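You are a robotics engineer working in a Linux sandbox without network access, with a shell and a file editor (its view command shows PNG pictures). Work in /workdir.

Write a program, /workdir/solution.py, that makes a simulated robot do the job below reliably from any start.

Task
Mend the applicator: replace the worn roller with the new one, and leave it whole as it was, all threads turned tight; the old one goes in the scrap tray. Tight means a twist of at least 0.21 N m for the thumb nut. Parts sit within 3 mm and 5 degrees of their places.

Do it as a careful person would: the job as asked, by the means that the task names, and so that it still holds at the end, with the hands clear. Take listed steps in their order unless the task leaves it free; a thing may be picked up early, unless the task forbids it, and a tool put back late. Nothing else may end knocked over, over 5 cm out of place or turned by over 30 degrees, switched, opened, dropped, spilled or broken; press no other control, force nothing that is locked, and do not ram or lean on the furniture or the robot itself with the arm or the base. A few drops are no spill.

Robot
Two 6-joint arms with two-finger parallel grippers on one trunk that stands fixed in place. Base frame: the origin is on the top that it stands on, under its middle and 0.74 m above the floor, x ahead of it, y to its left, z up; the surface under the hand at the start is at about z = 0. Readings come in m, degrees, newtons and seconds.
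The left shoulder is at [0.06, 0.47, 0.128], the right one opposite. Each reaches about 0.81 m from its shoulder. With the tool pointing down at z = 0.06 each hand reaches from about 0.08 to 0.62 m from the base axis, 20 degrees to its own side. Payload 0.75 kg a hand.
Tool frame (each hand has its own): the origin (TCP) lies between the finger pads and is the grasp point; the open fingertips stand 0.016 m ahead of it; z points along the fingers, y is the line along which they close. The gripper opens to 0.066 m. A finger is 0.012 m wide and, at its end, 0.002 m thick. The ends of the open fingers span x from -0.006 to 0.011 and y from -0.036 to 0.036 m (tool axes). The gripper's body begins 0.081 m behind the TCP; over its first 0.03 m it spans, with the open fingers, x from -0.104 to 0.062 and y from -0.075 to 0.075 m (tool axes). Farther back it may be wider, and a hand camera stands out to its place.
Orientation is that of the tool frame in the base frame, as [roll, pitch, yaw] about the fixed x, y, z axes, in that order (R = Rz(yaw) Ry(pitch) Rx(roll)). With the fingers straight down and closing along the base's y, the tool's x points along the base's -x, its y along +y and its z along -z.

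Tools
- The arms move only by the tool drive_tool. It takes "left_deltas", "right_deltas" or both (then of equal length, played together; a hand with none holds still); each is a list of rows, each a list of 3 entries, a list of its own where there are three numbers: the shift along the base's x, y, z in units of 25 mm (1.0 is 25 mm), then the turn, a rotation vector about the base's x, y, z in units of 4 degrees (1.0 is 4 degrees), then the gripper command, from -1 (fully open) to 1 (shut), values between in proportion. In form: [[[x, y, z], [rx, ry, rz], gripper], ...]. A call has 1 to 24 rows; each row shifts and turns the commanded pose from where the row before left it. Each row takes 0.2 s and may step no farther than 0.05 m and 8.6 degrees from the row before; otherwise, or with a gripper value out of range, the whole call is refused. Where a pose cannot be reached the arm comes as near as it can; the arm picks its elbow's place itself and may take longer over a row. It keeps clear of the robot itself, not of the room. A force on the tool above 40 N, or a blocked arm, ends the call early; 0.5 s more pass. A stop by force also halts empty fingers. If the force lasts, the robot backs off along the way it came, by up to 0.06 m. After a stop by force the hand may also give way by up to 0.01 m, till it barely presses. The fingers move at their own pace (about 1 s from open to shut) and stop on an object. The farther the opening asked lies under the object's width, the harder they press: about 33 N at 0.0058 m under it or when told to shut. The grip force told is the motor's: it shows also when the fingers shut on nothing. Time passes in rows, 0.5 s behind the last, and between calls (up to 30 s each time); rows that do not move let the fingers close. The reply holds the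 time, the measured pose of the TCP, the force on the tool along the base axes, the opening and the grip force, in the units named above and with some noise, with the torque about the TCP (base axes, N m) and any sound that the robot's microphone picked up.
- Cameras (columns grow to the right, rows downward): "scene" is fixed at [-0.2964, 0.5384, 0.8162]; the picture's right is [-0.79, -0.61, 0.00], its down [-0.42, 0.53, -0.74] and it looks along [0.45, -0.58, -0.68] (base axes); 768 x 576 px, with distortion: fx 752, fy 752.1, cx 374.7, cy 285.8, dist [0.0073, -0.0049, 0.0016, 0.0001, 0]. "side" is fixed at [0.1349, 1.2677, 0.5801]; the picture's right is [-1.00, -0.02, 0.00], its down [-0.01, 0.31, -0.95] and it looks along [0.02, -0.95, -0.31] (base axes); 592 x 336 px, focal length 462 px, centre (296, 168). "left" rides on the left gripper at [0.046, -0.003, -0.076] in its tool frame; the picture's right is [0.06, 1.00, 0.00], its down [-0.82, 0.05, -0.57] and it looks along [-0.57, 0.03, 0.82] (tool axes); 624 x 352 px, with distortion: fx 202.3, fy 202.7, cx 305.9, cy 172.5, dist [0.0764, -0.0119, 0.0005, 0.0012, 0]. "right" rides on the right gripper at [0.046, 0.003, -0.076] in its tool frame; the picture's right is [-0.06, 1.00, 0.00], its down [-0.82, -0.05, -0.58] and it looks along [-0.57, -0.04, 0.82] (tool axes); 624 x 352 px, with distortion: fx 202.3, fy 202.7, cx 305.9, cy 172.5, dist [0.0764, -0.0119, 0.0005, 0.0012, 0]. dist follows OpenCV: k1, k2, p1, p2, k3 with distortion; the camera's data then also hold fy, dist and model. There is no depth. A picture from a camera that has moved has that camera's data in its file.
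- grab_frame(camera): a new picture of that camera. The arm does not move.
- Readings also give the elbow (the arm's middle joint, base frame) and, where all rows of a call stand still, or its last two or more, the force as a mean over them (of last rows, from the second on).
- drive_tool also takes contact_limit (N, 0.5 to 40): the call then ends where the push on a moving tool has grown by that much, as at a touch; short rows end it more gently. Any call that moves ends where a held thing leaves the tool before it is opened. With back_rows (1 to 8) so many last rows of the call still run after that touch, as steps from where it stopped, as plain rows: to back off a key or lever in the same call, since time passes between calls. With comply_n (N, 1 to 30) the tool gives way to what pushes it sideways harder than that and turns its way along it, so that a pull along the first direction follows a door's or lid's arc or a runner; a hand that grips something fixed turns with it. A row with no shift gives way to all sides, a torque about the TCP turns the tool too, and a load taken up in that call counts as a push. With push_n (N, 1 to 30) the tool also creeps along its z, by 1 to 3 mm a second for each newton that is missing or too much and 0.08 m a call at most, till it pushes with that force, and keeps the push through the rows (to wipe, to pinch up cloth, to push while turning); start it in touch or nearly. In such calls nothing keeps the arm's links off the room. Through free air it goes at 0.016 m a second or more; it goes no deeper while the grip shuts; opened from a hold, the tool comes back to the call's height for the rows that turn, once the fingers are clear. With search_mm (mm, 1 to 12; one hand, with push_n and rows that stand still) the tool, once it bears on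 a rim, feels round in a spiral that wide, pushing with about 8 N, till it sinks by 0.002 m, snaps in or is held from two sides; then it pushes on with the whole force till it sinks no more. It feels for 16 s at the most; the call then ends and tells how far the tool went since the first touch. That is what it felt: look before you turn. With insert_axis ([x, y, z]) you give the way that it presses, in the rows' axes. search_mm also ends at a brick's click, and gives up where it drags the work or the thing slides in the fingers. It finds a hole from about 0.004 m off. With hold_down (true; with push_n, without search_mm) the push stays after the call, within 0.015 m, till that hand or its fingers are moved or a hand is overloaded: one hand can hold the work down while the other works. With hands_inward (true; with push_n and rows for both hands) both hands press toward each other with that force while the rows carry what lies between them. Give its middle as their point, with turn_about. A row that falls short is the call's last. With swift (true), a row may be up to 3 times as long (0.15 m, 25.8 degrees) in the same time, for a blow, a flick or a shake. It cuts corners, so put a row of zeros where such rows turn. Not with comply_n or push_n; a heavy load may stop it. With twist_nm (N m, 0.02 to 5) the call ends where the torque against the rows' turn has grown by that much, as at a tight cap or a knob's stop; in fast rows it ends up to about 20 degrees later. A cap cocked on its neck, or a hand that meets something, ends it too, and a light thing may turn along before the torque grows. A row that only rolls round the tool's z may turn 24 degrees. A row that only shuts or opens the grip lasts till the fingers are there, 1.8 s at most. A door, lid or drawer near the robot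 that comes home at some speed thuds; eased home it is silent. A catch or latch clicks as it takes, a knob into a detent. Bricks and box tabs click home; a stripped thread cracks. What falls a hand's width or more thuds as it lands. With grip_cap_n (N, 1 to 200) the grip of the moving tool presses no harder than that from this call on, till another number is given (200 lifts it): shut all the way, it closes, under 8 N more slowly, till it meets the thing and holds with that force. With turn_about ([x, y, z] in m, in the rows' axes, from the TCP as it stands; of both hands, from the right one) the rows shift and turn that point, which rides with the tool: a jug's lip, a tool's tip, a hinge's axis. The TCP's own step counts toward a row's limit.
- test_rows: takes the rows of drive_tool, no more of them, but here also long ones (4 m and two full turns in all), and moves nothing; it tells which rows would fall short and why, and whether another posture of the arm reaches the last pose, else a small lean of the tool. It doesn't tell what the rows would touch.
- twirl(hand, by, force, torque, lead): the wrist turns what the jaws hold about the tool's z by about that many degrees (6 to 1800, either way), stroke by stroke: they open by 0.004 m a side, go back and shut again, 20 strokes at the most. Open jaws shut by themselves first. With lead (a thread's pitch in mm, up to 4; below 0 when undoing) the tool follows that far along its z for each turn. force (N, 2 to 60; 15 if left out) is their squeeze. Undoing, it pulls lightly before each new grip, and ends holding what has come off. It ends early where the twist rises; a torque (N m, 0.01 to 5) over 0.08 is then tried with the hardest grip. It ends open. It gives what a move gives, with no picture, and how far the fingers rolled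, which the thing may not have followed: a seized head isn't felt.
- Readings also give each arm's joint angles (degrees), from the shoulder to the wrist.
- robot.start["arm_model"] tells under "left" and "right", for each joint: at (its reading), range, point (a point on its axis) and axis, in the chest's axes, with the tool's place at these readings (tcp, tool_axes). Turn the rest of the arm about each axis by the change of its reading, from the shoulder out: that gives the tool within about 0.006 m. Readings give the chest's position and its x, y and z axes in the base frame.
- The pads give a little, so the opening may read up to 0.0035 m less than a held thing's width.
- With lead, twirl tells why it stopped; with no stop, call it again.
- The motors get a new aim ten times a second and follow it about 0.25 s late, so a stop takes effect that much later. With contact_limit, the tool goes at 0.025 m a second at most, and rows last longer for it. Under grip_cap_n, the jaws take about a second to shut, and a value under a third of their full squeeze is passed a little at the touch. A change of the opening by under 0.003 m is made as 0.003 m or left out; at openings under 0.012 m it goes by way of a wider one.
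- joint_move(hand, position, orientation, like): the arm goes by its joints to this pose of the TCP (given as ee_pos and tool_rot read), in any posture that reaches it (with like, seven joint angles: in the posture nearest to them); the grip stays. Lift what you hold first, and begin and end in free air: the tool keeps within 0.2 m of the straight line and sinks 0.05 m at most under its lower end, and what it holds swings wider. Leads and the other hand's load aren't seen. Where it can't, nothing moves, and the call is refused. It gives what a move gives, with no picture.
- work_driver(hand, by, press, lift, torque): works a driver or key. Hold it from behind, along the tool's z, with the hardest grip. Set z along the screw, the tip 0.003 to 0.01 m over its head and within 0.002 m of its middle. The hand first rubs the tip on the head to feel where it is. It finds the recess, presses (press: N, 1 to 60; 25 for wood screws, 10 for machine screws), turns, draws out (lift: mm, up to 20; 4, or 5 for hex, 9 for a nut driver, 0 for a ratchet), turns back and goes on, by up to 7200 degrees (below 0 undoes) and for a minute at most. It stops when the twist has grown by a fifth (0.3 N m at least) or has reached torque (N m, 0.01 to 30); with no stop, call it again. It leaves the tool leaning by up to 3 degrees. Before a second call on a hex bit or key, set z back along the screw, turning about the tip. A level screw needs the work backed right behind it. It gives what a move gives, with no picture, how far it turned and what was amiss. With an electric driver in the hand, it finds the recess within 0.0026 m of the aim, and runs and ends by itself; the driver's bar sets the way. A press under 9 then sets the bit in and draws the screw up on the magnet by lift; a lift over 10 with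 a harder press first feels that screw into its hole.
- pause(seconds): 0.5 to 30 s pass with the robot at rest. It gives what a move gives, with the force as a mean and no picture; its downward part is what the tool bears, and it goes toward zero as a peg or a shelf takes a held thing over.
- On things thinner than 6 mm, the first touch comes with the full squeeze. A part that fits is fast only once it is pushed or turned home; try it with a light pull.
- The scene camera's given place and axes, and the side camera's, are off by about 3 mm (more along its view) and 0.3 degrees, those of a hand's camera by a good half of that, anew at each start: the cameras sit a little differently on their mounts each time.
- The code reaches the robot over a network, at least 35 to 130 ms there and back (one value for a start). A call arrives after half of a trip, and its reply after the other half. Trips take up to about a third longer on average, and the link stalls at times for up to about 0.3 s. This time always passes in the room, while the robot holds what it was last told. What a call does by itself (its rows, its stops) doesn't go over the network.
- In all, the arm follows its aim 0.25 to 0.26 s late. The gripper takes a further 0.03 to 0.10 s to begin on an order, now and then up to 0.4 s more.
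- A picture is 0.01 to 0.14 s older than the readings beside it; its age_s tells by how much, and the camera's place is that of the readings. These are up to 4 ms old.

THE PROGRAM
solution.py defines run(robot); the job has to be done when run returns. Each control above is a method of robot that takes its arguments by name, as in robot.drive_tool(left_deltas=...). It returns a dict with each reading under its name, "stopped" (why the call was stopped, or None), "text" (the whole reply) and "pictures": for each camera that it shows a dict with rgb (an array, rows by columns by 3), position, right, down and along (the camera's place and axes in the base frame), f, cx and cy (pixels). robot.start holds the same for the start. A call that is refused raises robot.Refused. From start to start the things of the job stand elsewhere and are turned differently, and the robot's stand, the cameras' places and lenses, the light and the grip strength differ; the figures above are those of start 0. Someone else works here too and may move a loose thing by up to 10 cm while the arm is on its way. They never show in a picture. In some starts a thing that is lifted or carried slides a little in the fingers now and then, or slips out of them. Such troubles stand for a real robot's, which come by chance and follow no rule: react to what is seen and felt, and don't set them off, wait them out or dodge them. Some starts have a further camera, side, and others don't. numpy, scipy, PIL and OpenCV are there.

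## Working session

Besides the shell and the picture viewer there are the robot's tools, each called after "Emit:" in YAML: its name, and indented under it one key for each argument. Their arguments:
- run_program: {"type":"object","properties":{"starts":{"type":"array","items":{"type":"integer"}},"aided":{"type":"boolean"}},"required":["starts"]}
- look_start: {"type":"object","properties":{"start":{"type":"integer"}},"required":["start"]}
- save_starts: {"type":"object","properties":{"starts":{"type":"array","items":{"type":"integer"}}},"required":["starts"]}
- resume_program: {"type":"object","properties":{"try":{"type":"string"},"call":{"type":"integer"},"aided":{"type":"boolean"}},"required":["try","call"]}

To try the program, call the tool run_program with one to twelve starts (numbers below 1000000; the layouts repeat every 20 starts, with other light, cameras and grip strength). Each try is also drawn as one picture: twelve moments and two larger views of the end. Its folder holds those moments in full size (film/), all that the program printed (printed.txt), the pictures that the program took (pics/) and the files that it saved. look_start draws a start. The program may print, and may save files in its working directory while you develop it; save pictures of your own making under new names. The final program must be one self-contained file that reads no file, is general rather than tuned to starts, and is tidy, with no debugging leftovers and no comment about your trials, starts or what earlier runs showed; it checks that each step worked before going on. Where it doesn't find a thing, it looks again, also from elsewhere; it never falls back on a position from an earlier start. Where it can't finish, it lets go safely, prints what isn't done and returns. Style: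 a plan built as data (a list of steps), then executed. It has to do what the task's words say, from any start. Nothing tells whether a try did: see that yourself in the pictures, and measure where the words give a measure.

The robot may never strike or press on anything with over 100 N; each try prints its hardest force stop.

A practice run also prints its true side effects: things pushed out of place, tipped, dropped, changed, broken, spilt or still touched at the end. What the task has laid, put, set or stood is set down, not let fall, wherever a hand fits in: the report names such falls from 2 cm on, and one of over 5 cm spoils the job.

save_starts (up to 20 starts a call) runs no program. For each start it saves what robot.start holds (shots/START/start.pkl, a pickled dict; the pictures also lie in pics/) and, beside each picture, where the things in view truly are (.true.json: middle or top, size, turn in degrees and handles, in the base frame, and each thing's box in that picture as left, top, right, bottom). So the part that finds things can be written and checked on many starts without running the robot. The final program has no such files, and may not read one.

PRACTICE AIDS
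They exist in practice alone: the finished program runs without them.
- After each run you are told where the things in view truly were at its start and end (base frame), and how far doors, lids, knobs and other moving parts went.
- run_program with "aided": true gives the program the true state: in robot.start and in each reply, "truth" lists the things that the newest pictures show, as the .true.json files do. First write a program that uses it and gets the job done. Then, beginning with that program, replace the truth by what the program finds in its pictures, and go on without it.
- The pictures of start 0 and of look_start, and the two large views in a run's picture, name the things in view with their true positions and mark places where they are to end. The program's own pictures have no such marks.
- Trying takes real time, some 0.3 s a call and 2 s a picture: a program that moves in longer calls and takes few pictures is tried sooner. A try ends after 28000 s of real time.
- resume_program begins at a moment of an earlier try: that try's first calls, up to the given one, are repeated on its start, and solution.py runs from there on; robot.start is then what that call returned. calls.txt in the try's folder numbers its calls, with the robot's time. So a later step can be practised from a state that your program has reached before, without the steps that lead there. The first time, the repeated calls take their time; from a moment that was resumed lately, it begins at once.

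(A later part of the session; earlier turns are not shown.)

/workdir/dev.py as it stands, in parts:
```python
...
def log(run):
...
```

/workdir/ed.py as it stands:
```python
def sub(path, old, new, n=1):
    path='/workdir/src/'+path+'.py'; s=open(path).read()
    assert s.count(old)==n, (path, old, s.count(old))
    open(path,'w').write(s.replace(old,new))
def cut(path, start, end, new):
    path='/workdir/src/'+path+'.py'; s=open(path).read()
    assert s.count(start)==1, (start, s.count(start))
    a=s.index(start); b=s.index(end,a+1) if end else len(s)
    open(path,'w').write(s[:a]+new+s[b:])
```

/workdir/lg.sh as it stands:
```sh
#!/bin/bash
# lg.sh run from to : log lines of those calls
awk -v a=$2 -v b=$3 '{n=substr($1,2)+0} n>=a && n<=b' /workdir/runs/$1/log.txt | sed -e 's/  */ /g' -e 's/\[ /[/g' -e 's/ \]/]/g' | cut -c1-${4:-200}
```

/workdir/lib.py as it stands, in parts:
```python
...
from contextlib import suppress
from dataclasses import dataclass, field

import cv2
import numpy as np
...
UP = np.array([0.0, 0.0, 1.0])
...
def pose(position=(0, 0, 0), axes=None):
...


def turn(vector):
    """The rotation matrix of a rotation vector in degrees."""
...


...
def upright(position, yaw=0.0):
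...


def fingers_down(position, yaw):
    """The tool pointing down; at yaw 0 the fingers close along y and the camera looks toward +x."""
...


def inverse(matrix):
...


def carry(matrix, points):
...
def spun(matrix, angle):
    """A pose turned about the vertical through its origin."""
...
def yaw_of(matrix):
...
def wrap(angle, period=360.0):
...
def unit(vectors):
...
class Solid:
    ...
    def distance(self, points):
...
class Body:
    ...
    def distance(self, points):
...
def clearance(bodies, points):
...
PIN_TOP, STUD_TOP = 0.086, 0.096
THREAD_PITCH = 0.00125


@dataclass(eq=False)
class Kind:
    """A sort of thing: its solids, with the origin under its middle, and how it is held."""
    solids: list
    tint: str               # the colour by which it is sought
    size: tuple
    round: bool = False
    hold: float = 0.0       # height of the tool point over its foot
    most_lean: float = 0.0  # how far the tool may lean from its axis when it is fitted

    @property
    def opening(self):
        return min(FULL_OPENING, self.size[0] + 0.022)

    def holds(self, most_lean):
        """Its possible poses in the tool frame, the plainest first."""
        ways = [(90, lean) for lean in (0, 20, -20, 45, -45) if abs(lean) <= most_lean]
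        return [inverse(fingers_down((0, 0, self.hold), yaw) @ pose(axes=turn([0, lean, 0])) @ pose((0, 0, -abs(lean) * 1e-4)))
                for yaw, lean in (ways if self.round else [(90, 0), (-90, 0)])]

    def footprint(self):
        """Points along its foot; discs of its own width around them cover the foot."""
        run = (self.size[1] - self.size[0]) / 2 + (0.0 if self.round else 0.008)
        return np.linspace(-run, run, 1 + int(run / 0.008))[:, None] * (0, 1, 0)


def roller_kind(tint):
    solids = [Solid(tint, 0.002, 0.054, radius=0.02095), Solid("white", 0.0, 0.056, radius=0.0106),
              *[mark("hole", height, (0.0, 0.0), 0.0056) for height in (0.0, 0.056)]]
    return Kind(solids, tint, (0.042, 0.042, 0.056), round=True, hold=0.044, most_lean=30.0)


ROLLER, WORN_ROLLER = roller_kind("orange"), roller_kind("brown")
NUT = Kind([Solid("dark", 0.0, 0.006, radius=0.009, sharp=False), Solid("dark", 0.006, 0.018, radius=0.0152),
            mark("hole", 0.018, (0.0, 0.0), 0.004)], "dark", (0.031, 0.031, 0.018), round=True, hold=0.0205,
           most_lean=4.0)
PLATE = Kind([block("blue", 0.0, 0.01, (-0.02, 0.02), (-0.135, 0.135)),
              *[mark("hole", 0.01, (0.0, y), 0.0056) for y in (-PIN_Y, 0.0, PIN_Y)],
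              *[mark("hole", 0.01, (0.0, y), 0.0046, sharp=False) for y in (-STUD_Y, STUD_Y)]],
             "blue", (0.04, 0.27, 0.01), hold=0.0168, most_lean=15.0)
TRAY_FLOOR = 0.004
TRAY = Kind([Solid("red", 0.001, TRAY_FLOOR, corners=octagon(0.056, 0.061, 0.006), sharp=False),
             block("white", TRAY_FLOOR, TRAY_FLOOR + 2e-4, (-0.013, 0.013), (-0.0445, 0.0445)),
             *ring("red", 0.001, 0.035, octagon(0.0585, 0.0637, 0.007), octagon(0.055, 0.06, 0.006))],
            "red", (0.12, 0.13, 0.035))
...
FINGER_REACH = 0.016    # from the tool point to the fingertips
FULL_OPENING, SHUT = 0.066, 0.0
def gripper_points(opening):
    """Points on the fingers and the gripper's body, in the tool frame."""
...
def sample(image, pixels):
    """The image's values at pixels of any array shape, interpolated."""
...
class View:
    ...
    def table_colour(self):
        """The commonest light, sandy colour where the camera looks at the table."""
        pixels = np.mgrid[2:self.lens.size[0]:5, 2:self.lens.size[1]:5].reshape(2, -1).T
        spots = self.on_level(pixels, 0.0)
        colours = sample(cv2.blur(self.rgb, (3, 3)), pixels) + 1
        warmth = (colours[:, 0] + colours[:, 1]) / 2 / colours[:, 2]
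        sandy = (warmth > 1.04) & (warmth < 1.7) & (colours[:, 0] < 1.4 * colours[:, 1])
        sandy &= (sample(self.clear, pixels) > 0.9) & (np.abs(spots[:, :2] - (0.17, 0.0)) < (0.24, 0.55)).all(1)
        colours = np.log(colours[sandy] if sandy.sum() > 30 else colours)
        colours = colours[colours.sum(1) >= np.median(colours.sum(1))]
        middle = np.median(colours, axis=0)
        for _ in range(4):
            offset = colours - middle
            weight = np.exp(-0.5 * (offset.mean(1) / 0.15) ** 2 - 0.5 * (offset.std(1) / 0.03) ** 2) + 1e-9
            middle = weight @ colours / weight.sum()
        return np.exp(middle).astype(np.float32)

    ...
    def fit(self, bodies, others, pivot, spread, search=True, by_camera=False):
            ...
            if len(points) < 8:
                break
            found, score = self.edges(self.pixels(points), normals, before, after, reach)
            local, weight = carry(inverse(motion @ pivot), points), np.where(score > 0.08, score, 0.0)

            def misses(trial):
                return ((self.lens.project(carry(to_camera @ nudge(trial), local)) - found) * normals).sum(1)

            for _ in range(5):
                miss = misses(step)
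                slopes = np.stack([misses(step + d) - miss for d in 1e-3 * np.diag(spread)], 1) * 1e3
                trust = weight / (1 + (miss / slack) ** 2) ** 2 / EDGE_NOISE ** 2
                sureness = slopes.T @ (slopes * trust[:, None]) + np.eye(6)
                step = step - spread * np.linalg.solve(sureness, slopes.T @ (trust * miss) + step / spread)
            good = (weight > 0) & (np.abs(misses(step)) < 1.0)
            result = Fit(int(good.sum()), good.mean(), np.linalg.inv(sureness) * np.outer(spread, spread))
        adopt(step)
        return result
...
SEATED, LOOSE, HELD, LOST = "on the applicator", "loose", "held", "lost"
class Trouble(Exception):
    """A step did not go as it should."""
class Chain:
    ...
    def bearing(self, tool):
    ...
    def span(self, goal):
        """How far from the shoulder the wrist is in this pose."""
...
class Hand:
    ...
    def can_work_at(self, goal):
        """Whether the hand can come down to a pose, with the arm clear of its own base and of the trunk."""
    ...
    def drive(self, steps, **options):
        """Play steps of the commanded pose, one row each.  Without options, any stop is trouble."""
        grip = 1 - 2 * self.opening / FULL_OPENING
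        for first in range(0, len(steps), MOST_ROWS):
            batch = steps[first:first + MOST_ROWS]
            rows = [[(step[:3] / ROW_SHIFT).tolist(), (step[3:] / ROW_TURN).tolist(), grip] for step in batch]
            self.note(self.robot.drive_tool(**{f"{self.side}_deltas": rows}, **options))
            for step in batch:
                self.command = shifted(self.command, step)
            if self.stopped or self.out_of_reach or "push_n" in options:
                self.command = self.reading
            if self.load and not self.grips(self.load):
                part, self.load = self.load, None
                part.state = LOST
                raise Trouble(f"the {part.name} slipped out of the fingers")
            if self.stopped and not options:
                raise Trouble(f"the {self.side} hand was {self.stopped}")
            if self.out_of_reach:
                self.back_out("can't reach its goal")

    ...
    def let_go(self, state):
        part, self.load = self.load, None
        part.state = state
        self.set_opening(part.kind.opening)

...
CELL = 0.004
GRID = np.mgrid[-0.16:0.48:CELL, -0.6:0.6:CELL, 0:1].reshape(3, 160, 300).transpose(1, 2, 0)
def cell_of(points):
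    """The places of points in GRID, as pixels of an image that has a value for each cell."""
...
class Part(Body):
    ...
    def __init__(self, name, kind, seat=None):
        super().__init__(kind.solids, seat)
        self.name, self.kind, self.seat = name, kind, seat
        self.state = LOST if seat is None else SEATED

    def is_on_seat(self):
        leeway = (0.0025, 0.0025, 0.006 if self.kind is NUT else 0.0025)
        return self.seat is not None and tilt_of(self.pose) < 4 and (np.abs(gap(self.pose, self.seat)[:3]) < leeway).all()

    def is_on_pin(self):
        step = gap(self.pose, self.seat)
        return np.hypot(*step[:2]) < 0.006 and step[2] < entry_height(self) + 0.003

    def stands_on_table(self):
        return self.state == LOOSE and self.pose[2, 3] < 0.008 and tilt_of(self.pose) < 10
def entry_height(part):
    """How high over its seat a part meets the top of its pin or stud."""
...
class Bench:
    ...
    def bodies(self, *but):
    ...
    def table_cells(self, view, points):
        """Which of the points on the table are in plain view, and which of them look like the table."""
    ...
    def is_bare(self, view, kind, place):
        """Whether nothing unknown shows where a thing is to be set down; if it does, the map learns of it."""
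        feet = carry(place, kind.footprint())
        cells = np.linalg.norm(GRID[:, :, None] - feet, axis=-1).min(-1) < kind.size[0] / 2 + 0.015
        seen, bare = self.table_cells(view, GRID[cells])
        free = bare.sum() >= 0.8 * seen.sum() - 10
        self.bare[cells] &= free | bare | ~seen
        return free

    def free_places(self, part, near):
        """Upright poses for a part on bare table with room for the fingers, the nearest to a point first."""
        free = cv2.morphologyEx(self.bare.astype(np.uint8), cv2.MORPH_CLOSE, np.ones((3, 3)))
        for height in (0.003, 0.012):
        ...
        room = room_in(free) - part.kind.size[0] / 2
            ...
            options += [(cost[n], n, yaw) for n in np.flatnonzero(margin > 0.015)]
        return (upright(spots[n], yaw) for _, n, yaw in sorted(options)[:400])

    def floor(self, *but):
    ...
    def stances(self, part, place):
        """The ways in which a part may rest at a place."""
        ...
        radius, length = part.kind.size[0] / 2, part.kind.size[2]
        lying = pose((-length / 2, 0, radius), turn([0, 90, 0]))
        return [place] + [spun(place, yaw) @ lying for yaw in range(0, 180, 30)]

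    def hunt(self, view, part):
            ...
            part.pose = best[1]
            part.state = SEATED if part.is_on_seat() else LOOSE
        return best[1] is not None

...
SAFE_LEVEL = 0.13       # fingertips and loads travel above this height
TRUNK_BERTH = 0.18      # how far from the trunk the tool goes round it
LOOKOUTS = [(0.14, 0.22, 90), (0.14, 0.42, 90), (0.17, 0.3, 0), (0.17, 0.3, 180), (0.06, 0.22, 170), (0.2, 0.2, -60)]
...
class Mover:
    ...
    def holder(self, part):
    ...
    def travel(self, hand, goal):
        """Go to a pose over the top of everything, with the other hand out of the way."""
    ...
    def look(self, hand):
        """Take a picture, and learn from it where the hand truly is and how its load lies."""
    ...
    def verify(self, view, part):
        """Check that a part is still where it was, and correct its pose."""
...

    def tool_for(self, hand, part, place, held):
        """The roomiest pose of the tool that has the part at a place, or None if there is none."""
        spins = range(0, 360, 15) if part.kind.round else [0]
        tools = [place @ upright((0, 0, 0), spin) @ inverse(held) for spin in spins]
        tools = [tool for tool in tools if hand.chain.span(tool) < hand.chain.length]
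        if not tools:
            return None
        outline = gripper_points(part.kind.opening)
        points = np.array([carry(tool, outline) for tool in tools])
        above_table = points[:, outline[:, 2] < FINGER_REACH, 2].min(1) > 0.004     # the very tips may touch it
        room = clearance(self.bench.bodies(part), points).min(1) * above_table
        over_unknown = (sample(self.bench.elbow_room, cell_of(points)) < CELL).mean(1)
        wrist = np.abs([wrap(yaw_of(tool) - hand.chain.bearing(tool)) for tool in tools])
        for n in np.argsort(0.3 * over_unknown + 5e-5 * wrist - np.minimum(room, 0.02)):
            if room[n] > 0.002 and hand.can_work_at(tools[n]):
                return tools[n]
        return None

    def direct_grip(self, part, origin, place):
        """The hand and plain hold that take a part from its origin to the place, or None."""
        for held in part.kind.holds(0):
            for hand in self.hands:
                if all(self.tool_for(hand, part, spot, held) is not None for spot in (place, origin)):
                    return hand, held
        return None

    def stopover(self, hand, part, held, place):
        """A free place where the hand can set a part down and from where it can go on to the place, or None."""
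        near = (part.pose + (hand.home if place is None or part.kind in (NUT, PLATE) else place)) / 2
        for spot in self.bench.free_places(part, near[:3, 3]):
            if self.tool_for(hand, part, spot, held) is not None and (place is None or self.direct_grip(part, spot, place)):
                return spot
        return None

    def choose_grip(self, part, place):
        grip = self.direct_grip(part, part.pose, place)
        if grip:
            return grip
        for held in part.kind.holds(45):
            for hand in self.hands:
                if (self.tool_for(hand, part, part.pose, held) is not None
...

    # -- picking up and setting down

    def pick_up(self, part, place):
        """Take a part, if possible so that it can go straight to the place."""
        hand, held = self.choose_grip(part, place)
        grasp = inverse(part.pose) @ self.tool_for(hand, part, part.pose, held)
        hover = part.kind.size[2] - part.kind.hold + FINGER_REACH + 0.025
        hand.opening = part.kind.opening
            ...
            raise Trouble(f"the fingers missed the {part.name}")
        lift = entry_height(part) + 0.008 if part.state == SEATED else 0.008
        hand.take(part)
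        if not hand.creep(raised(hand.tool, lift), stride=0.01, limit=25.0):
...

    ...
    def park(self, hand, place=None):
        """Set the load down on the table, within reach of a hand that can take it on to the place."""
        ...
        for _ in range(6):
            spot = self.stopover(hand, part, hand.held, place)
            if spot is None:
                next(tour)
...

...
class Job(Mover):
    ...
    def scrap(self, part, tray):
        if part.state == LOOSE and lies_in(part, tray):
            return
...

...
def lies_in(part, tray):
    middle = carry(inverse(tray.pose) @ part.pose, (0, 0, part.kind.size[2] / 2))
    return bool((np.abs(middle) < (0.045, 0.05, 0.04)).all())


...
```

```bash
cd /workdir && ./lg.sh 013_start1 300 326 220; grep -h "bare" runs/013_start1/log.txt; python3 sh.py 013_start1 317 319 300; ls runs/013_start1/pics | tail -5
```

```text
[302 395] creep True 10 miss [-0.3 -0.2 -0.6 -0.3 0.1 0.2] r tool [176.1 -216.5 60.7] yaw 60 lean 1.9 q6 4 lag [0.7 1.9 -3.2] w 0.0409 F [-0.4 -0.5 9.6] T 0.02
[305 395] sight r True 549 0.88 jump [-0.1 -0.1 0.2 -0.1 0. -0.]
[305 395] confirm new roller True 122 0.99 ag 0.90 at [176.2 -216.5 18.1] d [0. -0. -0.9 -0. -0. -0.] | bel-true [0.1 -0. -0.9] tilt 0.0/0 yaw 55.0
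[305 395] === 7 put the side plate back (cpu 37)
[306 402] travel miss [-0.4 1.6 -1.9 0.5 -0. 0.] r tool [7.7 -146.7 52.9] yaw 46 lean 0.5 q6 51 lag [-0.5 1.6 -1.9] w 0.0638 F [0. 1.1 1.7] T 0.01
[307 402] sight r True 217 0.84 jump [-0.8 -0.2 -0.3 -0.1 0.1 0.2]
[307 402] confirm side plate True 291 0.99 ag 0.97 at [6.9 -145. 0.4] d [-0.4 0.1 0.3 -0. 0. -0.1] | bel-true [-1.2 -0.6 0.4] tilt 0.0/0 yaw -44.57/-135.0
[311 406] creep True 3 miss [0.2 -0. 0.1 0.1 -0.1 -0.3] r tool [6.7 -145. 17.1] yaw 46 lean 0.1 q6 51 lag [0.4 1.1 -2.3] w 0.0638 F [-0.2 1.1 6.7] T 0.0
[312 406] sight r True 127 0.82 jump [-0.2 -0.3 -0.3 -0.1 0. 0.]
[312 406] confirm side plate True 373 0.99 ag 0.98 at [6.7 -145. 0.2] d [-0.3 -0.1 -0.2 0. -0. 0.] | bel-true [-1.4 -0.6 0.2] tilt 0.1/0 yaw -44.53/-135.0
[313 408] take side plate foot [0.1 0. 16.6] axis [-0.1 -0.] r tool [6.5 -144.8 16.7] yaw 46 lean 0.1 q6 51 lag [0.4 0.6 -2.3] w 0.0399 F [-1. -2.7 6.6] T 0.03
[317 412] creep True 4 miss [-0.6 0.2 0.2 1.1 -0. 0.2] r tool [7.1 -144.7 24.5] yaw 45 lean 1.0 q6 51 lag [-3.2 9.3 9.9] w 0.0399 F [0.7 0.4 -7.1] T 0.01
[318 412] !! stopped in row 9 (right hand): the held thing left the tool; the commanded pose is now the measured one ['heard: thud']
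[318 414] T: put the side plate back: the side plate slipped out of the fingers
[318 414] recover
[323 418] creep True 4 miss [0.2 -0.5 -0.6 0.4 -0.2 -0.3] r tool [122.5 -155.8 171.4] yaw 77 lean 2.4 q6 0 lag [1.8 0.2 5.8] w 0.016 F [0.4 0.3 -2.5] T 0.01
[325 418] sight r True 511 0.92 jump [1. 0.2 0.4 -0.1 -0.2 -0.2]
[325 418] hunt side plate True loose [57.5 -136.3 -1.] | bel-true [-0.6 1.1 -7.] tilt 0.0/14 yaw -24.55/-115.0
[325 418] T: put the side plate back: no hand can get at the side plate
[325 418] recover
[325 418] T: put the side plate back: no hand can get at the side plate
[325 418] recover
[325 418] T: put the side plate back: no hand can get at the side plate
[325 418] recover
[325 418] T: put the side plate back: no hand can get at the side plate
[325 418] recover
[325 418] T: put the side plate back: no hand can get at the side plate
[325 418] recover
[325 418] T: put the side plate back: no hand can get at the side plate
[325 418] recover
[325 418] T: put the side plate back: no hand can get at the side plate
[325 418] GAVE UP
[325 418] recover
[326 425] travel miss [-0.9 -3.9 1.6 0.8 -0.3 -0.2] r tool [250.8 -358.1 248.4] yaw 0 lean 0.9 q6 30 lag [-1. -4. 1.5] w 0.016 F [-0.2 -0.5 -2.9] T 0.02
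[326 425] recover
[64 110]   bare True [ 260. -372.    0.] 120
[136 217]   bare True [  68. -156.    0.] -150
[161 243]   bare True [   8. -144.    0.] -45
[197 282]   bare True [152.  48.   0.] -30
317 r 1 [-1.   0.6  1.4] [0.4 0.  0.1]  -> [  17.2 -137.5   22.3] [-177.9, 0.0, -132.1] q [ 98.  10. 120.  -2.  52.  51.] F [0.7, 0.4, -7.1] w 0.0399 right joints allow a turn about the tool's z of: [120.0, -220.0]
318 r 11 [170.5 -21.9  98.6] [-3.4  0.8 43.8]  -> [ 132.2 -149.7  139.2] [-178.0, -2.5, -101.7] q [ 78.  -2. 109.  -2.  75.   1.] F [-1.0, -1.1, -2.3] w 0.0 right joints allow a turn about the tool's z of: [170.0, -170.0] | heard: thud | stopped in row 9 (right hand): the held thing left the tool; the commanded pose is now the measured one
319 r 1 [0. 0. 0.] [0. 0. 0.]  -> [ 132.2 -149.7  139.2] [-178.0, -2.5, -101.7] q [ 78.  -2. 109.  -2.  75.   1.] F [1.0, 1.3, 0.9] w 0.016 right joints allow a turn about the tool's z of: [170.0, -170.0]
345_right.png
350_right.json
350_right.png
364_right.json
364_right.png
```

```bash
cd /workdir && ./lg.sh 013_start16 140 216 200; python3 sh.py 013_start16 152 156 300;  python3 sh.py 013_start16 206 208 300; ls runs/013_start16/pics | tail -5
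```

```text
[140 215] creep True 3 miss [-0.3 -0.7 0. 0.1 -0.1 0.1] r tool [178.6 -152.2 95.] yaw 90 lean 0.1 q6 -22 lag [-0.3 -1. -0.2] w 0.0616 F [1. 0.7 1.9] T 0.04
[141 215] sight r True 680 0.95 jump [0. 0.1 -0.2 0. 0.1 0.]
[141 215] confirm side plate True 353 0.99 ag 0.97 at [178.2 -152.8 78.2] d [-0. -0. 0. 0. 0. -0.] | bel-true [-0. -0.2 0.2] tilt 0.1/0 yaw 0.01/-90.0
[142 217] take side plate foot [0.1 -0. 14.9] axis [0.1 0.] r tool [178.6 -152.7 93.2] yaw 90 lean 0.1 q6 -22 lag [-0.3 -0.3 1.4] w 0.0399 F [0.4 1.8 8.1] T 0.0
[146 220] creep True 4 miss [0.4 0.7 0.1 0.9 -0.6 -0.2] r tool [178.4 -153.2 119.1] yaw 90 lean 1.1 q6 -23 lag [2.9 2.4 13.6] w 0.0399 F [0.1 2.2 -7.1] T -0.03
[147 224] travel miss [-0.6 -1.6 -2.9 0. -0.5 -0.1] r tool [260.5 -478.4 92.8] yaw 135 lean 0.5 q6 -137 lag [-0.6 -1.5 -2.8] w 0.0399 F [0.3 -0.2 -0.9] T 0.0
[148 224] sight r False 58 0.72 jump [0. 0. 0. 0. 0. 0.]
[148 224] load True 319 0.99 ag 0.97 foot [0. -0.1 15.6] axis [-4.2 0.1] d [-0.1 -0.1 0.7 0.1 4.2 -0.2] | bel-true [-0. -1.4 1.1] tilt 3.9/4 yaw 45.31/-45.0
[148 224] bare True [260. -480. 0.] 45
[152 228] creep True 3 miss [-0.5 0.8 0.9 0.3 0.1 0.] r tool [261.3 -481.6 19.7] yaw 135 lean 3.9 q6 -142 lag [-1.6 0.1 -1.1] w 0.0399 F [0.7 0.5 0.] T 0.08
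[154 230] creep False 2 miss [0.3 1. -7.8 -0.1 0.2 -0.] r tool [260.4 -481.8 16.4] yaw 135 lean 4.1 q6 -143 lag [-0.9 1.7 -3.8] w 0.0395 F [-9.7 -2.2 25.8] T 0.08
[155 230] !! stopped in row 1 (right hand): the force on the tool passed its limit at 58 N (the readings are from after the stop); the commanded pose is now the measured one []
[155 230] T: lift the side plate off and lay it aside: the right hand was stopped in row 1 (right hand): the force on the tool passed its limit at 58 N (the readings are from after the stop); the comm
[155 230] recover
[159 234] creep True 4 miss [-0.6 -0.5 0.1 -0.4 -0.2 0.] r tool [256.5 -485.8 47.] yaw 135 lean 4.8 q6 -143 lag [1.5 -3.4 4.] w 0.0623 F [0.6 -0.3 -3.3] T -0.01
[159 234] === 4 make sure which roller is the worn one (cpu 16)
[160 238] travel miss [-1.4 3.5 4.5 1.3 0.1 -0.1] r tool [179.6 -216.2 144.5] yaw 90 lean 1.3 q6 -26 lag [-1.4 3.5 4.5] w 0.0623 F [-2.1 -3.6 -2.1] T 0.0
[161 238] sight r True 550 0.97 jump [0.1 0. -0.3 -0.1 0. 0.]
[161 238] confirm worn roller True 94 0.96 ag 0.78 at [178.3 -212.5 18.4] d [0.1 0.1 -0.6 0. -0. 0.] | bel-true [0.1 0.1 -0.6] tilt 0.0/0 yaw -90.0
[161 238] === 5 put the worn roller in the scrap tray (cpu 17)
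[162 241] travel miss [-4.3 -1.2 -1.4 0.9 0.1 -0.3] r tool [182.7 -211.4 116.8] yaw 60 lean 0.9 q6 3 lag [-4.4 -1.2 -1.4] w 0.0623 F [-0.3 0.3 2.3] T 0.0
[163 241] sight r True 606 0.97 jump [0.1 -0.1 0.1 -0. -0.1 -0.]
[163 241] confirm worn roller True 119 0.97 ag 0.78 at [178.4 -212.5 18.6] d [0.1 0. 0.2 0. -0. 0.] | bel-true [0.2 0.1 -0.4] tilt 0.0/0 yaw -90.0
[168 245] creep True 4 miss [0.4 -0.2 -1. 0.2 0.2 0.1] r tool [177.9 -212.4 63.6] yaw 60 lean 0.3 q6 4 lag [-4.3 -2.1 -1.6] w 0.0623 F [0.9 0.8 2.2] T 0.02
[169 245] sight r True 559 0.88 jump [-0.1 -0.1 0.3 -0. 0. -0.]
[169 245] confirm worn roller True 157 0.96 ag 0.82 at [178.4 -212.7 18.9] d [-0. -0.1 0.3 0. -0. 0.] | bel-true [0.1 -0. -0.1] tilt 0.1/0 yaw -90.0
[170 247] creep True 1 miss [0.4 -0.5 0.7 0.1 0.2 0.2] r tool [178. -212.2 62.2] yaw 60 lean 0.3 q6 4 lag [-4. -2.5 -1.] w 0.0623 F [0.4 1.6 3.3] T 0.04
[171 248] take worn roller foot [-0.1 -0. 42.9] axis [0.1 0.] r tool [177.9 -212.5 61.8] yaw 60 lean 0.0 q6 4 lag [-3.9 -2.2 -0.6] w 0.0409 F [0.9 -0.5 7.5] T -0.01
[180 255] creep True 9 miss [-0. -1.3 0.7 0.1 -0.2 -0.1] r tool [178.1 -211.1 136.2] yaw 60 lean 0.2 q6 4 lag [-3.3 1.4 9.2] w 0.0409 F [-0.4 1. -4.] T 0.02
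[181 260] travel miss [-5.8 -2.7 -1.8 0.6 -0.8 0.2] r tool [73.8 -81.3 119.7] yaw -45 lean 1.0 q6 131 lag [-5.9 -2.6 -1.6] w 0.0409 F [-0.1 1.9 1.3] T 0.02
[182 260] sight r True 325 0.95 jump [-0.3 -0. -0.1 -0. 0. 0.]
[182 260] load True 136 0.97 ag 0.81 foot [-0.9 -0.1 43.1] axis [1.3 0.1] d [-0.8 -0.1 0.2 0.1 -1.2 0.] | bel-true [-0.9 -0. 0.5] tilt 1.6/2 yaw 165.0
[182 260] bare True [68. -84. -0.] -105
[186 264] creep True 3 miss [-0.2 -0.5 1.4 -0.1 -0.3 -0.1] r tool [68.6 -83.6 46.7] yaw -45 lean 1.6 q6 130 lag [-6.2 -2. 0.8] w 0.0409 F [0.2 1.4 2.3] T -0.05
[189 266] creep False 3 miss [1. 0.2 -6.1 -0.1 -0. 0.1] r tool [67.1 -84.3 42.2] yaw -45 lean 1.4 q6 131 lag [-3.6 -1.4 -3.7] w 0.0409 F [-0.9 -1.6 13.3] T -0.07
[192 266] sight r True 491 0.83 jump [0.2 -0.1 0.4 -0. 0. 0.]
[192 266] confirm worn roller True 153 0.97 ag 0.82 at [67.1 -84.2 -0.3] d [0.1 0.1 -0.3 -0. -0. 0.] | bel-true [-0.1 0.5 -0.3] tilt 0.0/0 yaw 165.0
[193 273] travel miss [-4.7 -1.9 5.6 1.2 -1.7 0.2] r tool [254.6 -360. 244.4] yaw -0 lean 2.1 q6 29 lag [-4.6 -2. 5.7] w 0.064 F [-0.7 0.3 -3.] T 0.03
[195 280] travel miss [0.3 -1.9 17.5 -2.2 -0.1 -0.1] l tool [66.8 -82.2 79.2] yaw -60 lean 2.2 q6 -26 lag [0.3 -2.1 17.2] w 0.0661 F [-0.3 -11. 0.7] T 0.02
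[196 280] sight l True 484 0.85 jump [4.6 1.5 -1.2 0. 0.7 0.1]
[196 280] confirm worn roller True 135 0.87 ag 0.91 at [67.2 -84.4 -0.4] d [0. -0.2 -0.1 0. -0. -0.] | bel-true [-0.1 0.3 -0.4] tilt 0.1/0 yaw 165.0
[202 285] creep True 5 miss [0.1 0.5 0.7 -0.1 0.1 0.] l tool [67. -84.9 42.9] yaw -60 lean 0.2 q6 -26 lag [0.4 -0.5 4.7] w 0.0661 F [-0.3 -3.1 1.8] T 0.05
[203 285] sight l True 321 0.70 jump [0. -0.3 0.1 0.1 0.1 0.]
[203 285] confirm worn roller True 170 0.87 ag 0.82 at [67. -84.9 0.1] d [-0.1 -0.5 0.5 -0. -0. -0.] | bel-true [-0.2 -0.2 0.1] tilt 0.1/0 yaw 165.0
[204 288] take worn roller foot [-1.7 -0. 35.7] axis [0.3 0.] l tool [67. -83.2 35.7] yaw -60 lean 0.3 q6 -26 lag [0.5 -2.6 11.9] w 0.0399 F [0.7 -6.8 1.5] T 0.01
[206 289] creep True 2 miss [0. 0.2 -2.4 -0.4 0. 0.1] l tool [66.9 -83.6 46.2] yaw -60 lean 0.7 q6 -26 lag [0.4 -4.1 14.5] w 0.0399 F [-0.8 7.1 -1.6] T 0.0
[207 289] !! stopped in row 7 (left hand): the held thing left the tool; the commanded pose is now the measured one []
[207 291] T: put the worn roller in the scrap tray: the worn roller slipped out of the fingers
[207 291] recover
[211 295] creep True 3 miss [0.4 -0.3 -0.2 -1.8 -0.2 0.] l tool [90.7 -115. 189.3] yaw -61 lean 14.3 q6 -24 lag [2. -1.3 8.] w 0.0161 F [-0.3 1.7 -2.7] T 0.02
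[213 295] sight l True 534 0.97 jump [0.1 -0.9 -0.3 -0.1 -0.1 -0.]
[213 295] hunt worn roller True loose [35.3 -203.3 19.9] | bel-true [0.2 -0.3 -1.1] tilt 90.0/90 yaw -64.0
[213 295] T: put the worn roller in the scrap tray: no hand can get at the worn roller
[213 295] recover
[213 295] T: put the worn roller in the scrap tray: no hand can get at the worn roller
[213 295] recover
[213 295] T: put the worn roller in the scrap tray: no hand can get at the worn roller
[213 295] recover
[213 295] T: put the worn roller in the scrap tray: no hand can get at the worn roller
[213 295] recover
[213 295] T: put the worn roller in the scrap tray: no hand can get at the worn roller
[213 295] recover
[213 295] T: put the worn roller in the scrap tray: no hand can get at the worn roller
[213 295] recover
[213 295] T: put the worn roller in the scrap tray: no hand can get at the worn roller
[213 295] GAVE UP
[213 295] recover
[213 295] recover
[215 308] travel miss [0.9 0.9 -8.8 0.3 0.4 0.] l tool [249.2 361. 258.8] yaw -0 lean 0.5 q6 -26 lag [0.8 1. -8.7] w 0.0161 F [3.1 -0.8 1.3] T 0.0
152 r 1 [-0.6  0.7 -2. ] [ 0.1  0.  -0. ]  -> [ 261.6 -478.1   19.7] [179.0, 2.6, -41.9] q [  -3.  -11.  147.    1.   47. -142.] F [0.7, 0.5, 0.0] w 0.0399 right joints allow a turn about the tool's z of: [310.0, -30.0]
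153 r 1 [-0.4  0.7 -3. ] [0.1 0.  0. ]  -> [ 260.7 -478.1   16.8] [179.1, 2.6, -42.1] q [  -3.  -11.  147.    1.   46. -142.] F [0.2, 0.6, 6.4] w 0.0399 right joints allow a turn about the tool's z of: [310.0, -30.0]
154 r 1 [ 0.3  0.7 -3. ] [0.1 0.  0.1]  -> [ 260.7 -478.3   16.4] [179.4, 2.8, -41.8] q [  -4.  -10.  147.    2.   46. -143.] F [-9.7, -2.2, 25.8] w 0.0395 right joints allow a turn about the tool's z of: [310.0, -30.0]
155 r 1 [0. 0. 0.] [0. 0. 0.]  -> [ 256.2 -482.9   17.1] [178.5, 3.1, -41.7] q [  -4.  -11.  147.    1.   47. -143.] F [0.4, -0.3, 0.4] w 0.0525 right joints allow a turn about the tool's z of: [310.0, -30.0] | stops so far: 1, the hardest at 58 N | stopped in row 1 (right hand): the force on the tool passed its limit at 58 N (the readings are from after the stop); the commanded pose is now the measured one
156 r 1 [ 0.  0. 12.] [0. 0. 0.]  -> [ 254.2 -481.2   24.8] [178.4, 3.8, -41.9] q [  -4.  -12.  147.    1.   50. -143.] F [-0.3, -0.4, -4.0] w 0.0623 right joints allow a turn about the tool's z of: [310.0, -30.0] | stops so far: 1, the hardest at 58 N
206 l 1 [-0.  -2.   6.3] [-0.2 -0.  -0. ]  -> [ 78.6 -75.7  45. ] [175.3, -1.5, 116.5] q [89. 47. 51. -4. 85. 26.] F [-0.8, 7.1, -1.6] w 0.0399 left joints allow a turn about the tool's z of: [140.0, -150.0] | stops so far: 1, the hardest at 58 N
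207 l 22 [136.9 216.2  59.9] [ 2.6  1.7 -1.8]  -> [ 103.8 -110.1  157.9] [-179.8, 9.6, 117.2] q [87. 46. 32. -4. 93. 24.] F [0.0, -6.1, 1.5] w 0.0 left joints allow a turn about the tool's z of: [190.0, -150.0] | stops so far: 1, the hardest at 58 N | stopped in row 7 (left hand): the held thing left the tool; the commanded pose is now the measured one
208 l 1 [0. 0. 0.] [0. 0. 0.]  -> [ 102.2 -108.9  156.1] [180.0, 9.2, 117.0] q [87. 46. 33. -4. 93. 24.] F [0.1, -8.4, 2.6] w 0.0161 left joints allow a turn about the tool's z of: [190.0, -150.0] | stops so far: 1, the hardest at 58 N
228_left.png
235_left.json
235_left.png
246_left.json
246_left.png
```

```bash
cd /workdir && ls runs/013_start1/film runs/013_start16/film | head -40; python3 mont.py view/a.png 2 1.0 runs/013_start1/pics/364_right.png runs/013_start16/pics/246_left.png
```

```text
runs/013_start1/film:
00_0s.png
01_27s.png
02_47s.png
03_73s.png
04_99s.png
05_130s.png
06_157s.png
07_194s.png
08_246s.png
09_304s.png
10_356s.png
11_425s.png

runs/013_start16/film:
00_0s.png
01_21s.png
02_40s.png
03_65s.png
04_83s.png
05_101s.png
06_127s.png
07_151s.png
08_180s.png
09_224s.png
10_264s.png
11_308s.png
```

View /workdir/runs/013_start1/film.png

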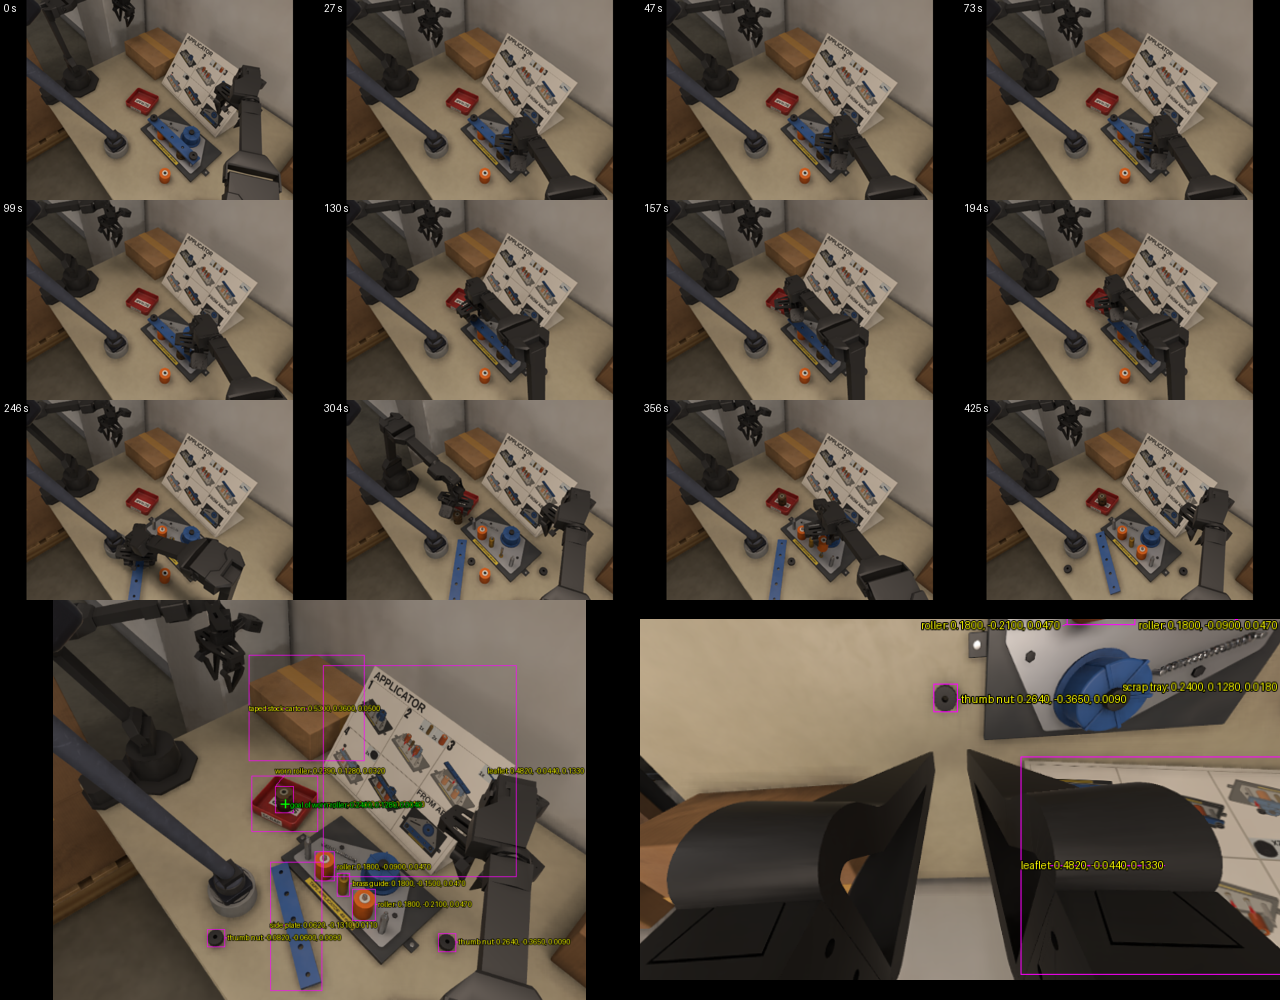

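```bash
cd /workdir && python3 - <<'E'
import dev,harness,cv2,numpy as np
ims=[]
for run,n in (('013_start1',325),('013_start16',213)):
    L=dev.log('runs/'+run)
    r=L[n][2]; p=list(r['pictures'].values())[0]['rgb']; ims.append(cv2.resize(p,None,fx=1.6,fy=1.6,interpolation=cv2.INTER_CUBIC))
    t=r['truth']; t=t['things'] if isinstance(t,dict) else t
    for x in t:
        if x['name'] in('side plate','worn roller','thumb nut'): print({k:v for k,v in x.items() if k not in('box',)})
cv2.imwrite('view/a.png',np.vstack(ims)[...,::-1])
E
```

```text
{'name': 'side plate', 'centre': [0.062, -0.131, 0.011], 'size': [0.27, 0.04, 0.01], 'yaw': -115.0, 'tilt': 14, 'foot_top_z': [0.0, 0.022]}
{'name': 'thumb nut', 'centre': [-0.082, -0.06, 0.009], 'size': [0.031, 0.031, 0.018], 'yaw': 177.0, 'tilt': 0, 'foot_top_z': [0.0, 0.018]}
{'name': 'thumb nut', 'centre': [0.264, -0.365, 0.009], 'size': [0.031, 0.031, 0.018], 'yaw': 179.0, 'tilt': 0, 'foot_top_z': [0.0, 0.018]}
{'name': 'worn roller', 'centre': [0.239, 0.128, 0.032], 'size': [0.042, 0.042, 0.056], 'yaw': 19.0, 'tilt': 0, 'foot_top_z': [0.004, 0.06]}
{'name': 'side plate', 'centre': [0.259, -0.478, 0.005], 'size': [0.27, 0.04, 0.01], 'yaw': -45.0, 'tilt': 0, 'foot_top_z': [0.0, 0.01]}
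{'name': 'thumb nut', 'centre': [0.298, -0.429, 0.009], 'size': [0.031, 0.031, 0.018], 'yaw': 157.0, 'tilt': 0, 'foot_top_z': [0.0, 0.018]}
{'name': 'thumb nut', 'centre': [0.26, -0.37, 0.009], 'size': [0.031, 0.031, 0.018], 'yaw': -157.0, 'tilt': 0, 'foot_top_z': [0.0, 0.018]}
{'name': 'worn roller', 'centre': [0.062, -0.188, 0.021], 'size': [0.042, 0.042, 0.056], 'yaw': -64.0, 'tilt': 90, 'foot_top_z': [-0.007, 0.049]}
```

View /workdir/view/a.png

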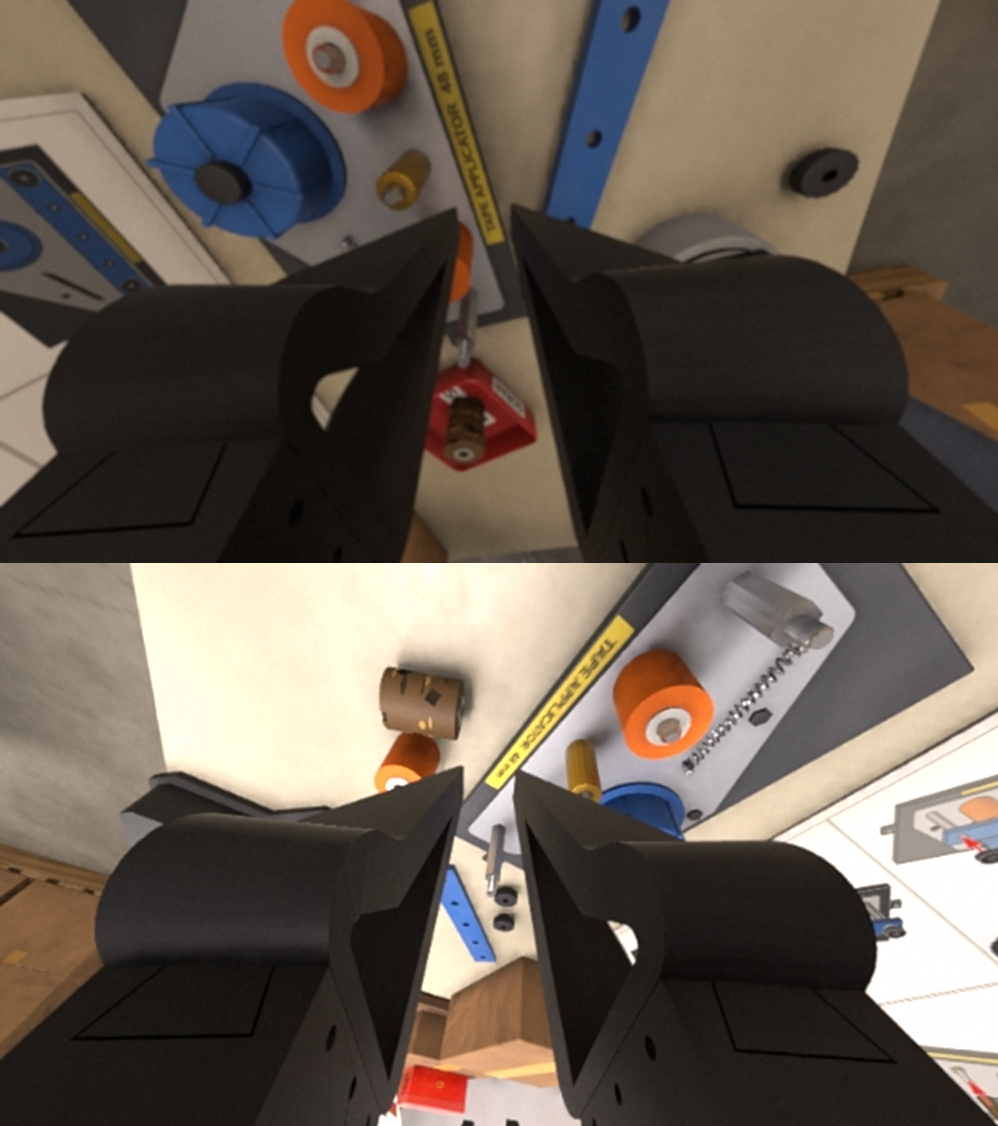

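```bash
cd /workdir && cp -r src src_v2 && cp lib.py lib_v2.py
python3 - <<'E'
from ed import *
cut('b2_model','''    round: bool = False
''','''    def footprint(self):''','''    round: bool = False
    grip: float = 0.0       # how high over its foot the pads squeeze it
    depth: float = 0.0      # how far ahead of the tool point that is
    most_lean: float = 0.0  # how far the tool may lean from its axis when it is fitted

    @property
    def hold(self):
        return self.grip + self.depth

    @property
    def opening(self):
        return min(FULL_OPENING, self.size[0] + 0.022)

    def holds(self, plain=False):
        """Its possible poses in the tool frame, the plainest first."""
        if self.round:
            ways = [(90, sign * lean, back) for lean, back in LEANING_HOLDS for sign in (1, -1)]
        else:
            ways = [(yaw, lean, abs(lean) * 1e-4) for lean in (20, -20) for yaw in (90, -90)]
        ways = [(yaw, 0, 0.0) for yaw in ((90,) if self.round else (90, -90))] + ways * (not plain)
        return [inverse(fingers_down((0, 0, self.grip), yaw) @ pose(axes=turn([0, lean, 0]))
                        @ pose((0, 0, -self.depth - back))) for yaw, lean, back in ways]

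''')
sub('b2_model','''THREAD_PITCH = 0.00125
''','''THREAD_PITCH = 0.00125
LEANING_HOLDS = [(20, 0.002), (45, 0.003), (90, 0.0), (70, 0.0), (90, 0.007), (135, 0.003)]  # degrees; m farther back
''')
sub('b2_model','round=True, hold=0.044,','round=True, grip=0.044,')
sub('b2_model','''round=True, hold=0.0205,
           most_lean=4.0)''','''round=True,
           grip=0.012, depth=0.0085, most_lean=4.0)''')
sub('b2_model','hold=0.0168,','grip=0.005, depth=0.0118,')

sub('e_bench','''        self.state = LOST if seat is None else SEATED
''','''        self.state = LOST if seat is None else SEATED
        self.fell = False       # whether it has yet to be picked up after a fall

    def middle(self):
        return carry(self.pose, (0, 0, self.kind.size[2] / 2))

    def guises(self, place):
        """The poses that look the same as a given one."""
        over = place @ pose((0, 0, self.kind.size[2]), turn([0, 180, 0]))
        return [place, over] if self.kind in (ROLLER, WORN_ROLLER) else [place]
''')
sub('e_bench','''            part.state = SEATED if part.is_on_seat() else LOOSE''','''            part.state = SEATED if part.is_on_seat() and not part.fell else LOOSE''')
sub('d_hand','''                part.state = LOST
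''','''                part.state, part.fell = LOST, True
''')
sub('d_hand','''        part.state = state
''','''        part.state, part.fell = state, state == LOST
''')
sub('g_job','''        if part.state == LOOSE and lies_in(part, tray):''','''        if part.state == LOOSE and not part.fell and lies_in(part, tray):''')
sub('g_job','''    middle = carry(inverse(tray.pose) @ part.pose, (0, 0, part.kind.size[2] / 2))
    return bool((np.abs(middle) < (0.045, 0.05, 0.04)).all())''','''    return bool((np.abs(carry(inverse(tray.pose), part.middle())) < (0.045, 0.05, 0.04)).all())''')

cut('e_bench','''        feet = carry(place, kind.footprint())
        cells''','''    def free_places''','''        feet = carry(place, kind.footprint() + kind.size[2] / 2 * UP) * (1, 1, 0)
        cells = np.linalg.norm(GRID[:, :, None] - feet, axis=-1).min(-1) < kind.size[0] / 2 + 0.015
        seen, bare = self.table_cells(view, GRID[cells])
        strange = np.zeros(cells.shape, np.uint8)
        strange[cells] = seen & ~bare
        strange = cv2.morphologyEx(strange, cv2.MORPH_OPEN, np.ones((5, 5))) > 0
        self.bare &= ~strange
        return not strange.any()

''')
sub('e_bench','''        return (upright(spots[n], yaw) for _, n, yaw in sorted(options)[:400])
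''','''        places = np.zeros((0, 3))
        for _, n, yaw in sorted(options)[:1500]:
            place = np.r_[spots[n, :2], yaw / 1000]
            if (np.linalg.norm(places - place, axis=1) > 0.01 + len(places) / 2000).all():
                places = np.vstack([places, place])
                yield upright(spots[n], yaw)
''')
sub('e_bench','''        lying = pose((-length / 2, 0, radius), turn([0, 90, 0]))
        return [place] + [spun(place, yaw) @ lying for yaw in range(0, 180, 30)]''','''        lying = pose((-length / 2, 0, radius), turn([0, 90, 0]))
        return [place] + [spun(place, yaw) @ lying for yaw in range(0, 360, 30)]''')

cut('f_moves','''    def tool_for(self, hand, part, place, held):''','''    # -- picking up and setting down''','''    def tool_for(self, hand, part, place, held):
        """The roomiest pose of the tool that has the part at a place, or None if there is none."""
        level = upright((0, 0, 0), np.degrees(np.arctan2(place[2, 1], place[2, 0])))
        tools = (place @ level @ SPINS if part.kind.round else place[None]) @ inverse(held)
        tools = [tool for tool in tools[tools[:, 2, 2] < -0.6] if hand.chain.span(tool) < hand.chain.length]
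        if not tools:
            return None
        outline = gripper_points(part.kind.opening)
        points = np.array([carry(tool, outline) for tool in tools])
        above_table = points[:, outline[:, 2] < FINGER_REACH, 2].min(1) > 0.004     # the very tips may touch it
        room = clearance(self.bench.bodies(part), points).min(1) * above_table
        over_unknown = (sample(self.bench.elbow_room, cell_of(points)) < CELL).mean(1)
        wrist = np.abs([wrap(yaw_of(tool) - hand.chain.bearing(tool)) for tool in tools])
        askew = np.abs([tool[2, 1] for tool in tools])
        for n in np.argsort(0.3 * over_unknown + 5e-5 * wrist + 0.03 * askew - np.minimum(room, 0.02)):
            if room[n] > 0.002 and hand.can_work_at(tools[n]):
                return tools[n]
        return None

    def grip_for(self, part, origin, place, stopovers):
        """The hand, hold and tool pose with which a part can get from its origin to the place, or None."""
        for held, guise, hand in product(part.kind.holds(plain=not stopovers), part.guises(origin), self.hands):
            tool = self.tool_for(hand, part, guise, held)
            if tool is not None:
                onward = (self.stopover(hand, part, held, place, stopovers - 1) if stopovers
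                          else self.tool_for(hand, part, place, held))
                if onward is not None:
                    return hand, held, tool
        return None

    def stopover(self, hand, part, held, place, further):
        """Where the hand can set a part down for it to go on to the place with further stopovers, or None."""
        near = (part.pose + (hand.home if place is None or part.kind in (NUT, PLATE) else place)) / 2
        for spot in self.bench.free_places(part, near[:3, 3]):
            for rest in self.bench.stances(part, spot) if further and part.kind.round else [spot]:
                if (self.tool_for(hand, part, rest, held) is not None
                        and (place is None or self.grip_for(part, rest, place, further))):
                    return rest
        return None

    def make_room(self, part):
        """Study a part that no hand can get at, and its neighbours; take the nearest loose one away."""
        hand = min(self.hands, key=lambda hand: np.linalg.norm(hand.chain.shoulder - part.middle()[:2]))
        outward = unit(part.middle()[:2])
        spot = outward * max(np.linalg.norm(part.middle()[:2]) + 0.03, TRUNK_BERTH)
        hand.opening = FULL_OPENING
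        self.travel(hand, fingers_down((*spot, 0.16), np.degrees(np.arctan2(*-outward[::-1]))))
        view = self.look(hand)
        near = [other for other in self.bench.parts.values()
                if other.state == LOOSE and other.kind is not TRAY and part.distance(other.middle()) < 0.07]
        for other in near:
            self.verify(view, other)
        for other in sorted(near, key=lambda other: part.distance(other.middle())):
            if other is not part and self.grip_for(other, other.pose, other.seat, 1):
                return self.park(self.pick_up(other, other.seat), other.seat)

''')
cut('f_moves','''        hand, held = self.choose_grip(part, place)
''','''        hover = part.kind''','''        grip = next(filter(None, (self.grip_for(part, part.pose, place, count) for count in range(3))), None)
        if grip is None:
            self.make_room(part)
            raise Trouble(f"no hand could get at the {part.name}")
        hand, held, tool = grip
        part.pose, grasp = tool @ held, inverse(held)
''')
sub('f_moves','''        lift = entry_height(part) + 0.008 if part.state == SEATED else 0.008
''','''        lift = 0.008 + entry_height(part) * part.is_on_pin()
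''')
sub('f_moves','''            spot = self.stopover(hand, part, hand.held, place)
''','''            spots = (self.stopover(hand, part, hand.held, place, further) for further in range(2))
            spot = next((spot for spot in spots if spot is not None), None)
''')
sub('f_moves','''TRUNK_BERTH = 0.18 ''','''SPINS = np.array([upright((0, 0, 0), yaw) for yaw in range(0, 360, 15)])
TRUNK_BERTH = 0.18 ''')
sub('f_moves','''        for _ in range(4):
            hand = self.holder(part) or self.pick_up(part, place)''','''        for _ in range(5):
            hand = self.holder(part) or self.pick_up(part, place)''')
sub('a_head','''from dataclasses import dataclass, field
''','''from dataclasses import dataclass, field
from itertools import product
''')
E
grep -n "def is_on_pin" -A4 src/e_bench.py; grep -n "def set_down" -A20 src/f_moves.py
```

```text
39:    def is_on_pin(self):
40-        step = gap(self.pose, self.seat)
41-        return np.hypot(*step[:2]) < 0.006 and step[2] < entry_height(self) + 0.003
42-
43-    def stands_on_table(self):
199:    def set_down(self, hand, place):
200-        """Lower the load till it is felt to rest at the place below it, and let go."""
201-        part, tool = hand.load, place @ inverse(hand.held)
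202-        hand.follow([raised(tool, 0.055), raised(tool, 0.025)], pace=0.02)
203-        if hand.creep(raised(tool, 0.005), stride=0.01):
204-            hand.creep(raised(tool, -0.007), stride=0.003, limit=6.0)
205-        if part.pose[2, 3] - place[2, 3] > 0.012:
206-            raise Trouble(f"the {part.name} came to rest too high")
207-        self.release(hand, LOOSE, pose((*part.pose[:2, 3], place[2, 3]), place[:3, :3]))
208-
209-    def release(self, hand, state, place):
210-        part = hand.load
211-        hand.let_go(state)
212-        part.pose = place
213-        hand.follow([hand.eased(raised(hand.tool, part.kind.size[2] - part.kind.hold + FINGER_REACH + 0.025))], pace=0.02)
214-        self.verify(self.look(hand), part)
215-
216-    def park(self, hand, place=None):
217-        """Set the load down on the table, within reach of a hand that can take it on to the place."""
218-        part, tour = hand.load, self.tour()
219-        for _ in range(6):
```

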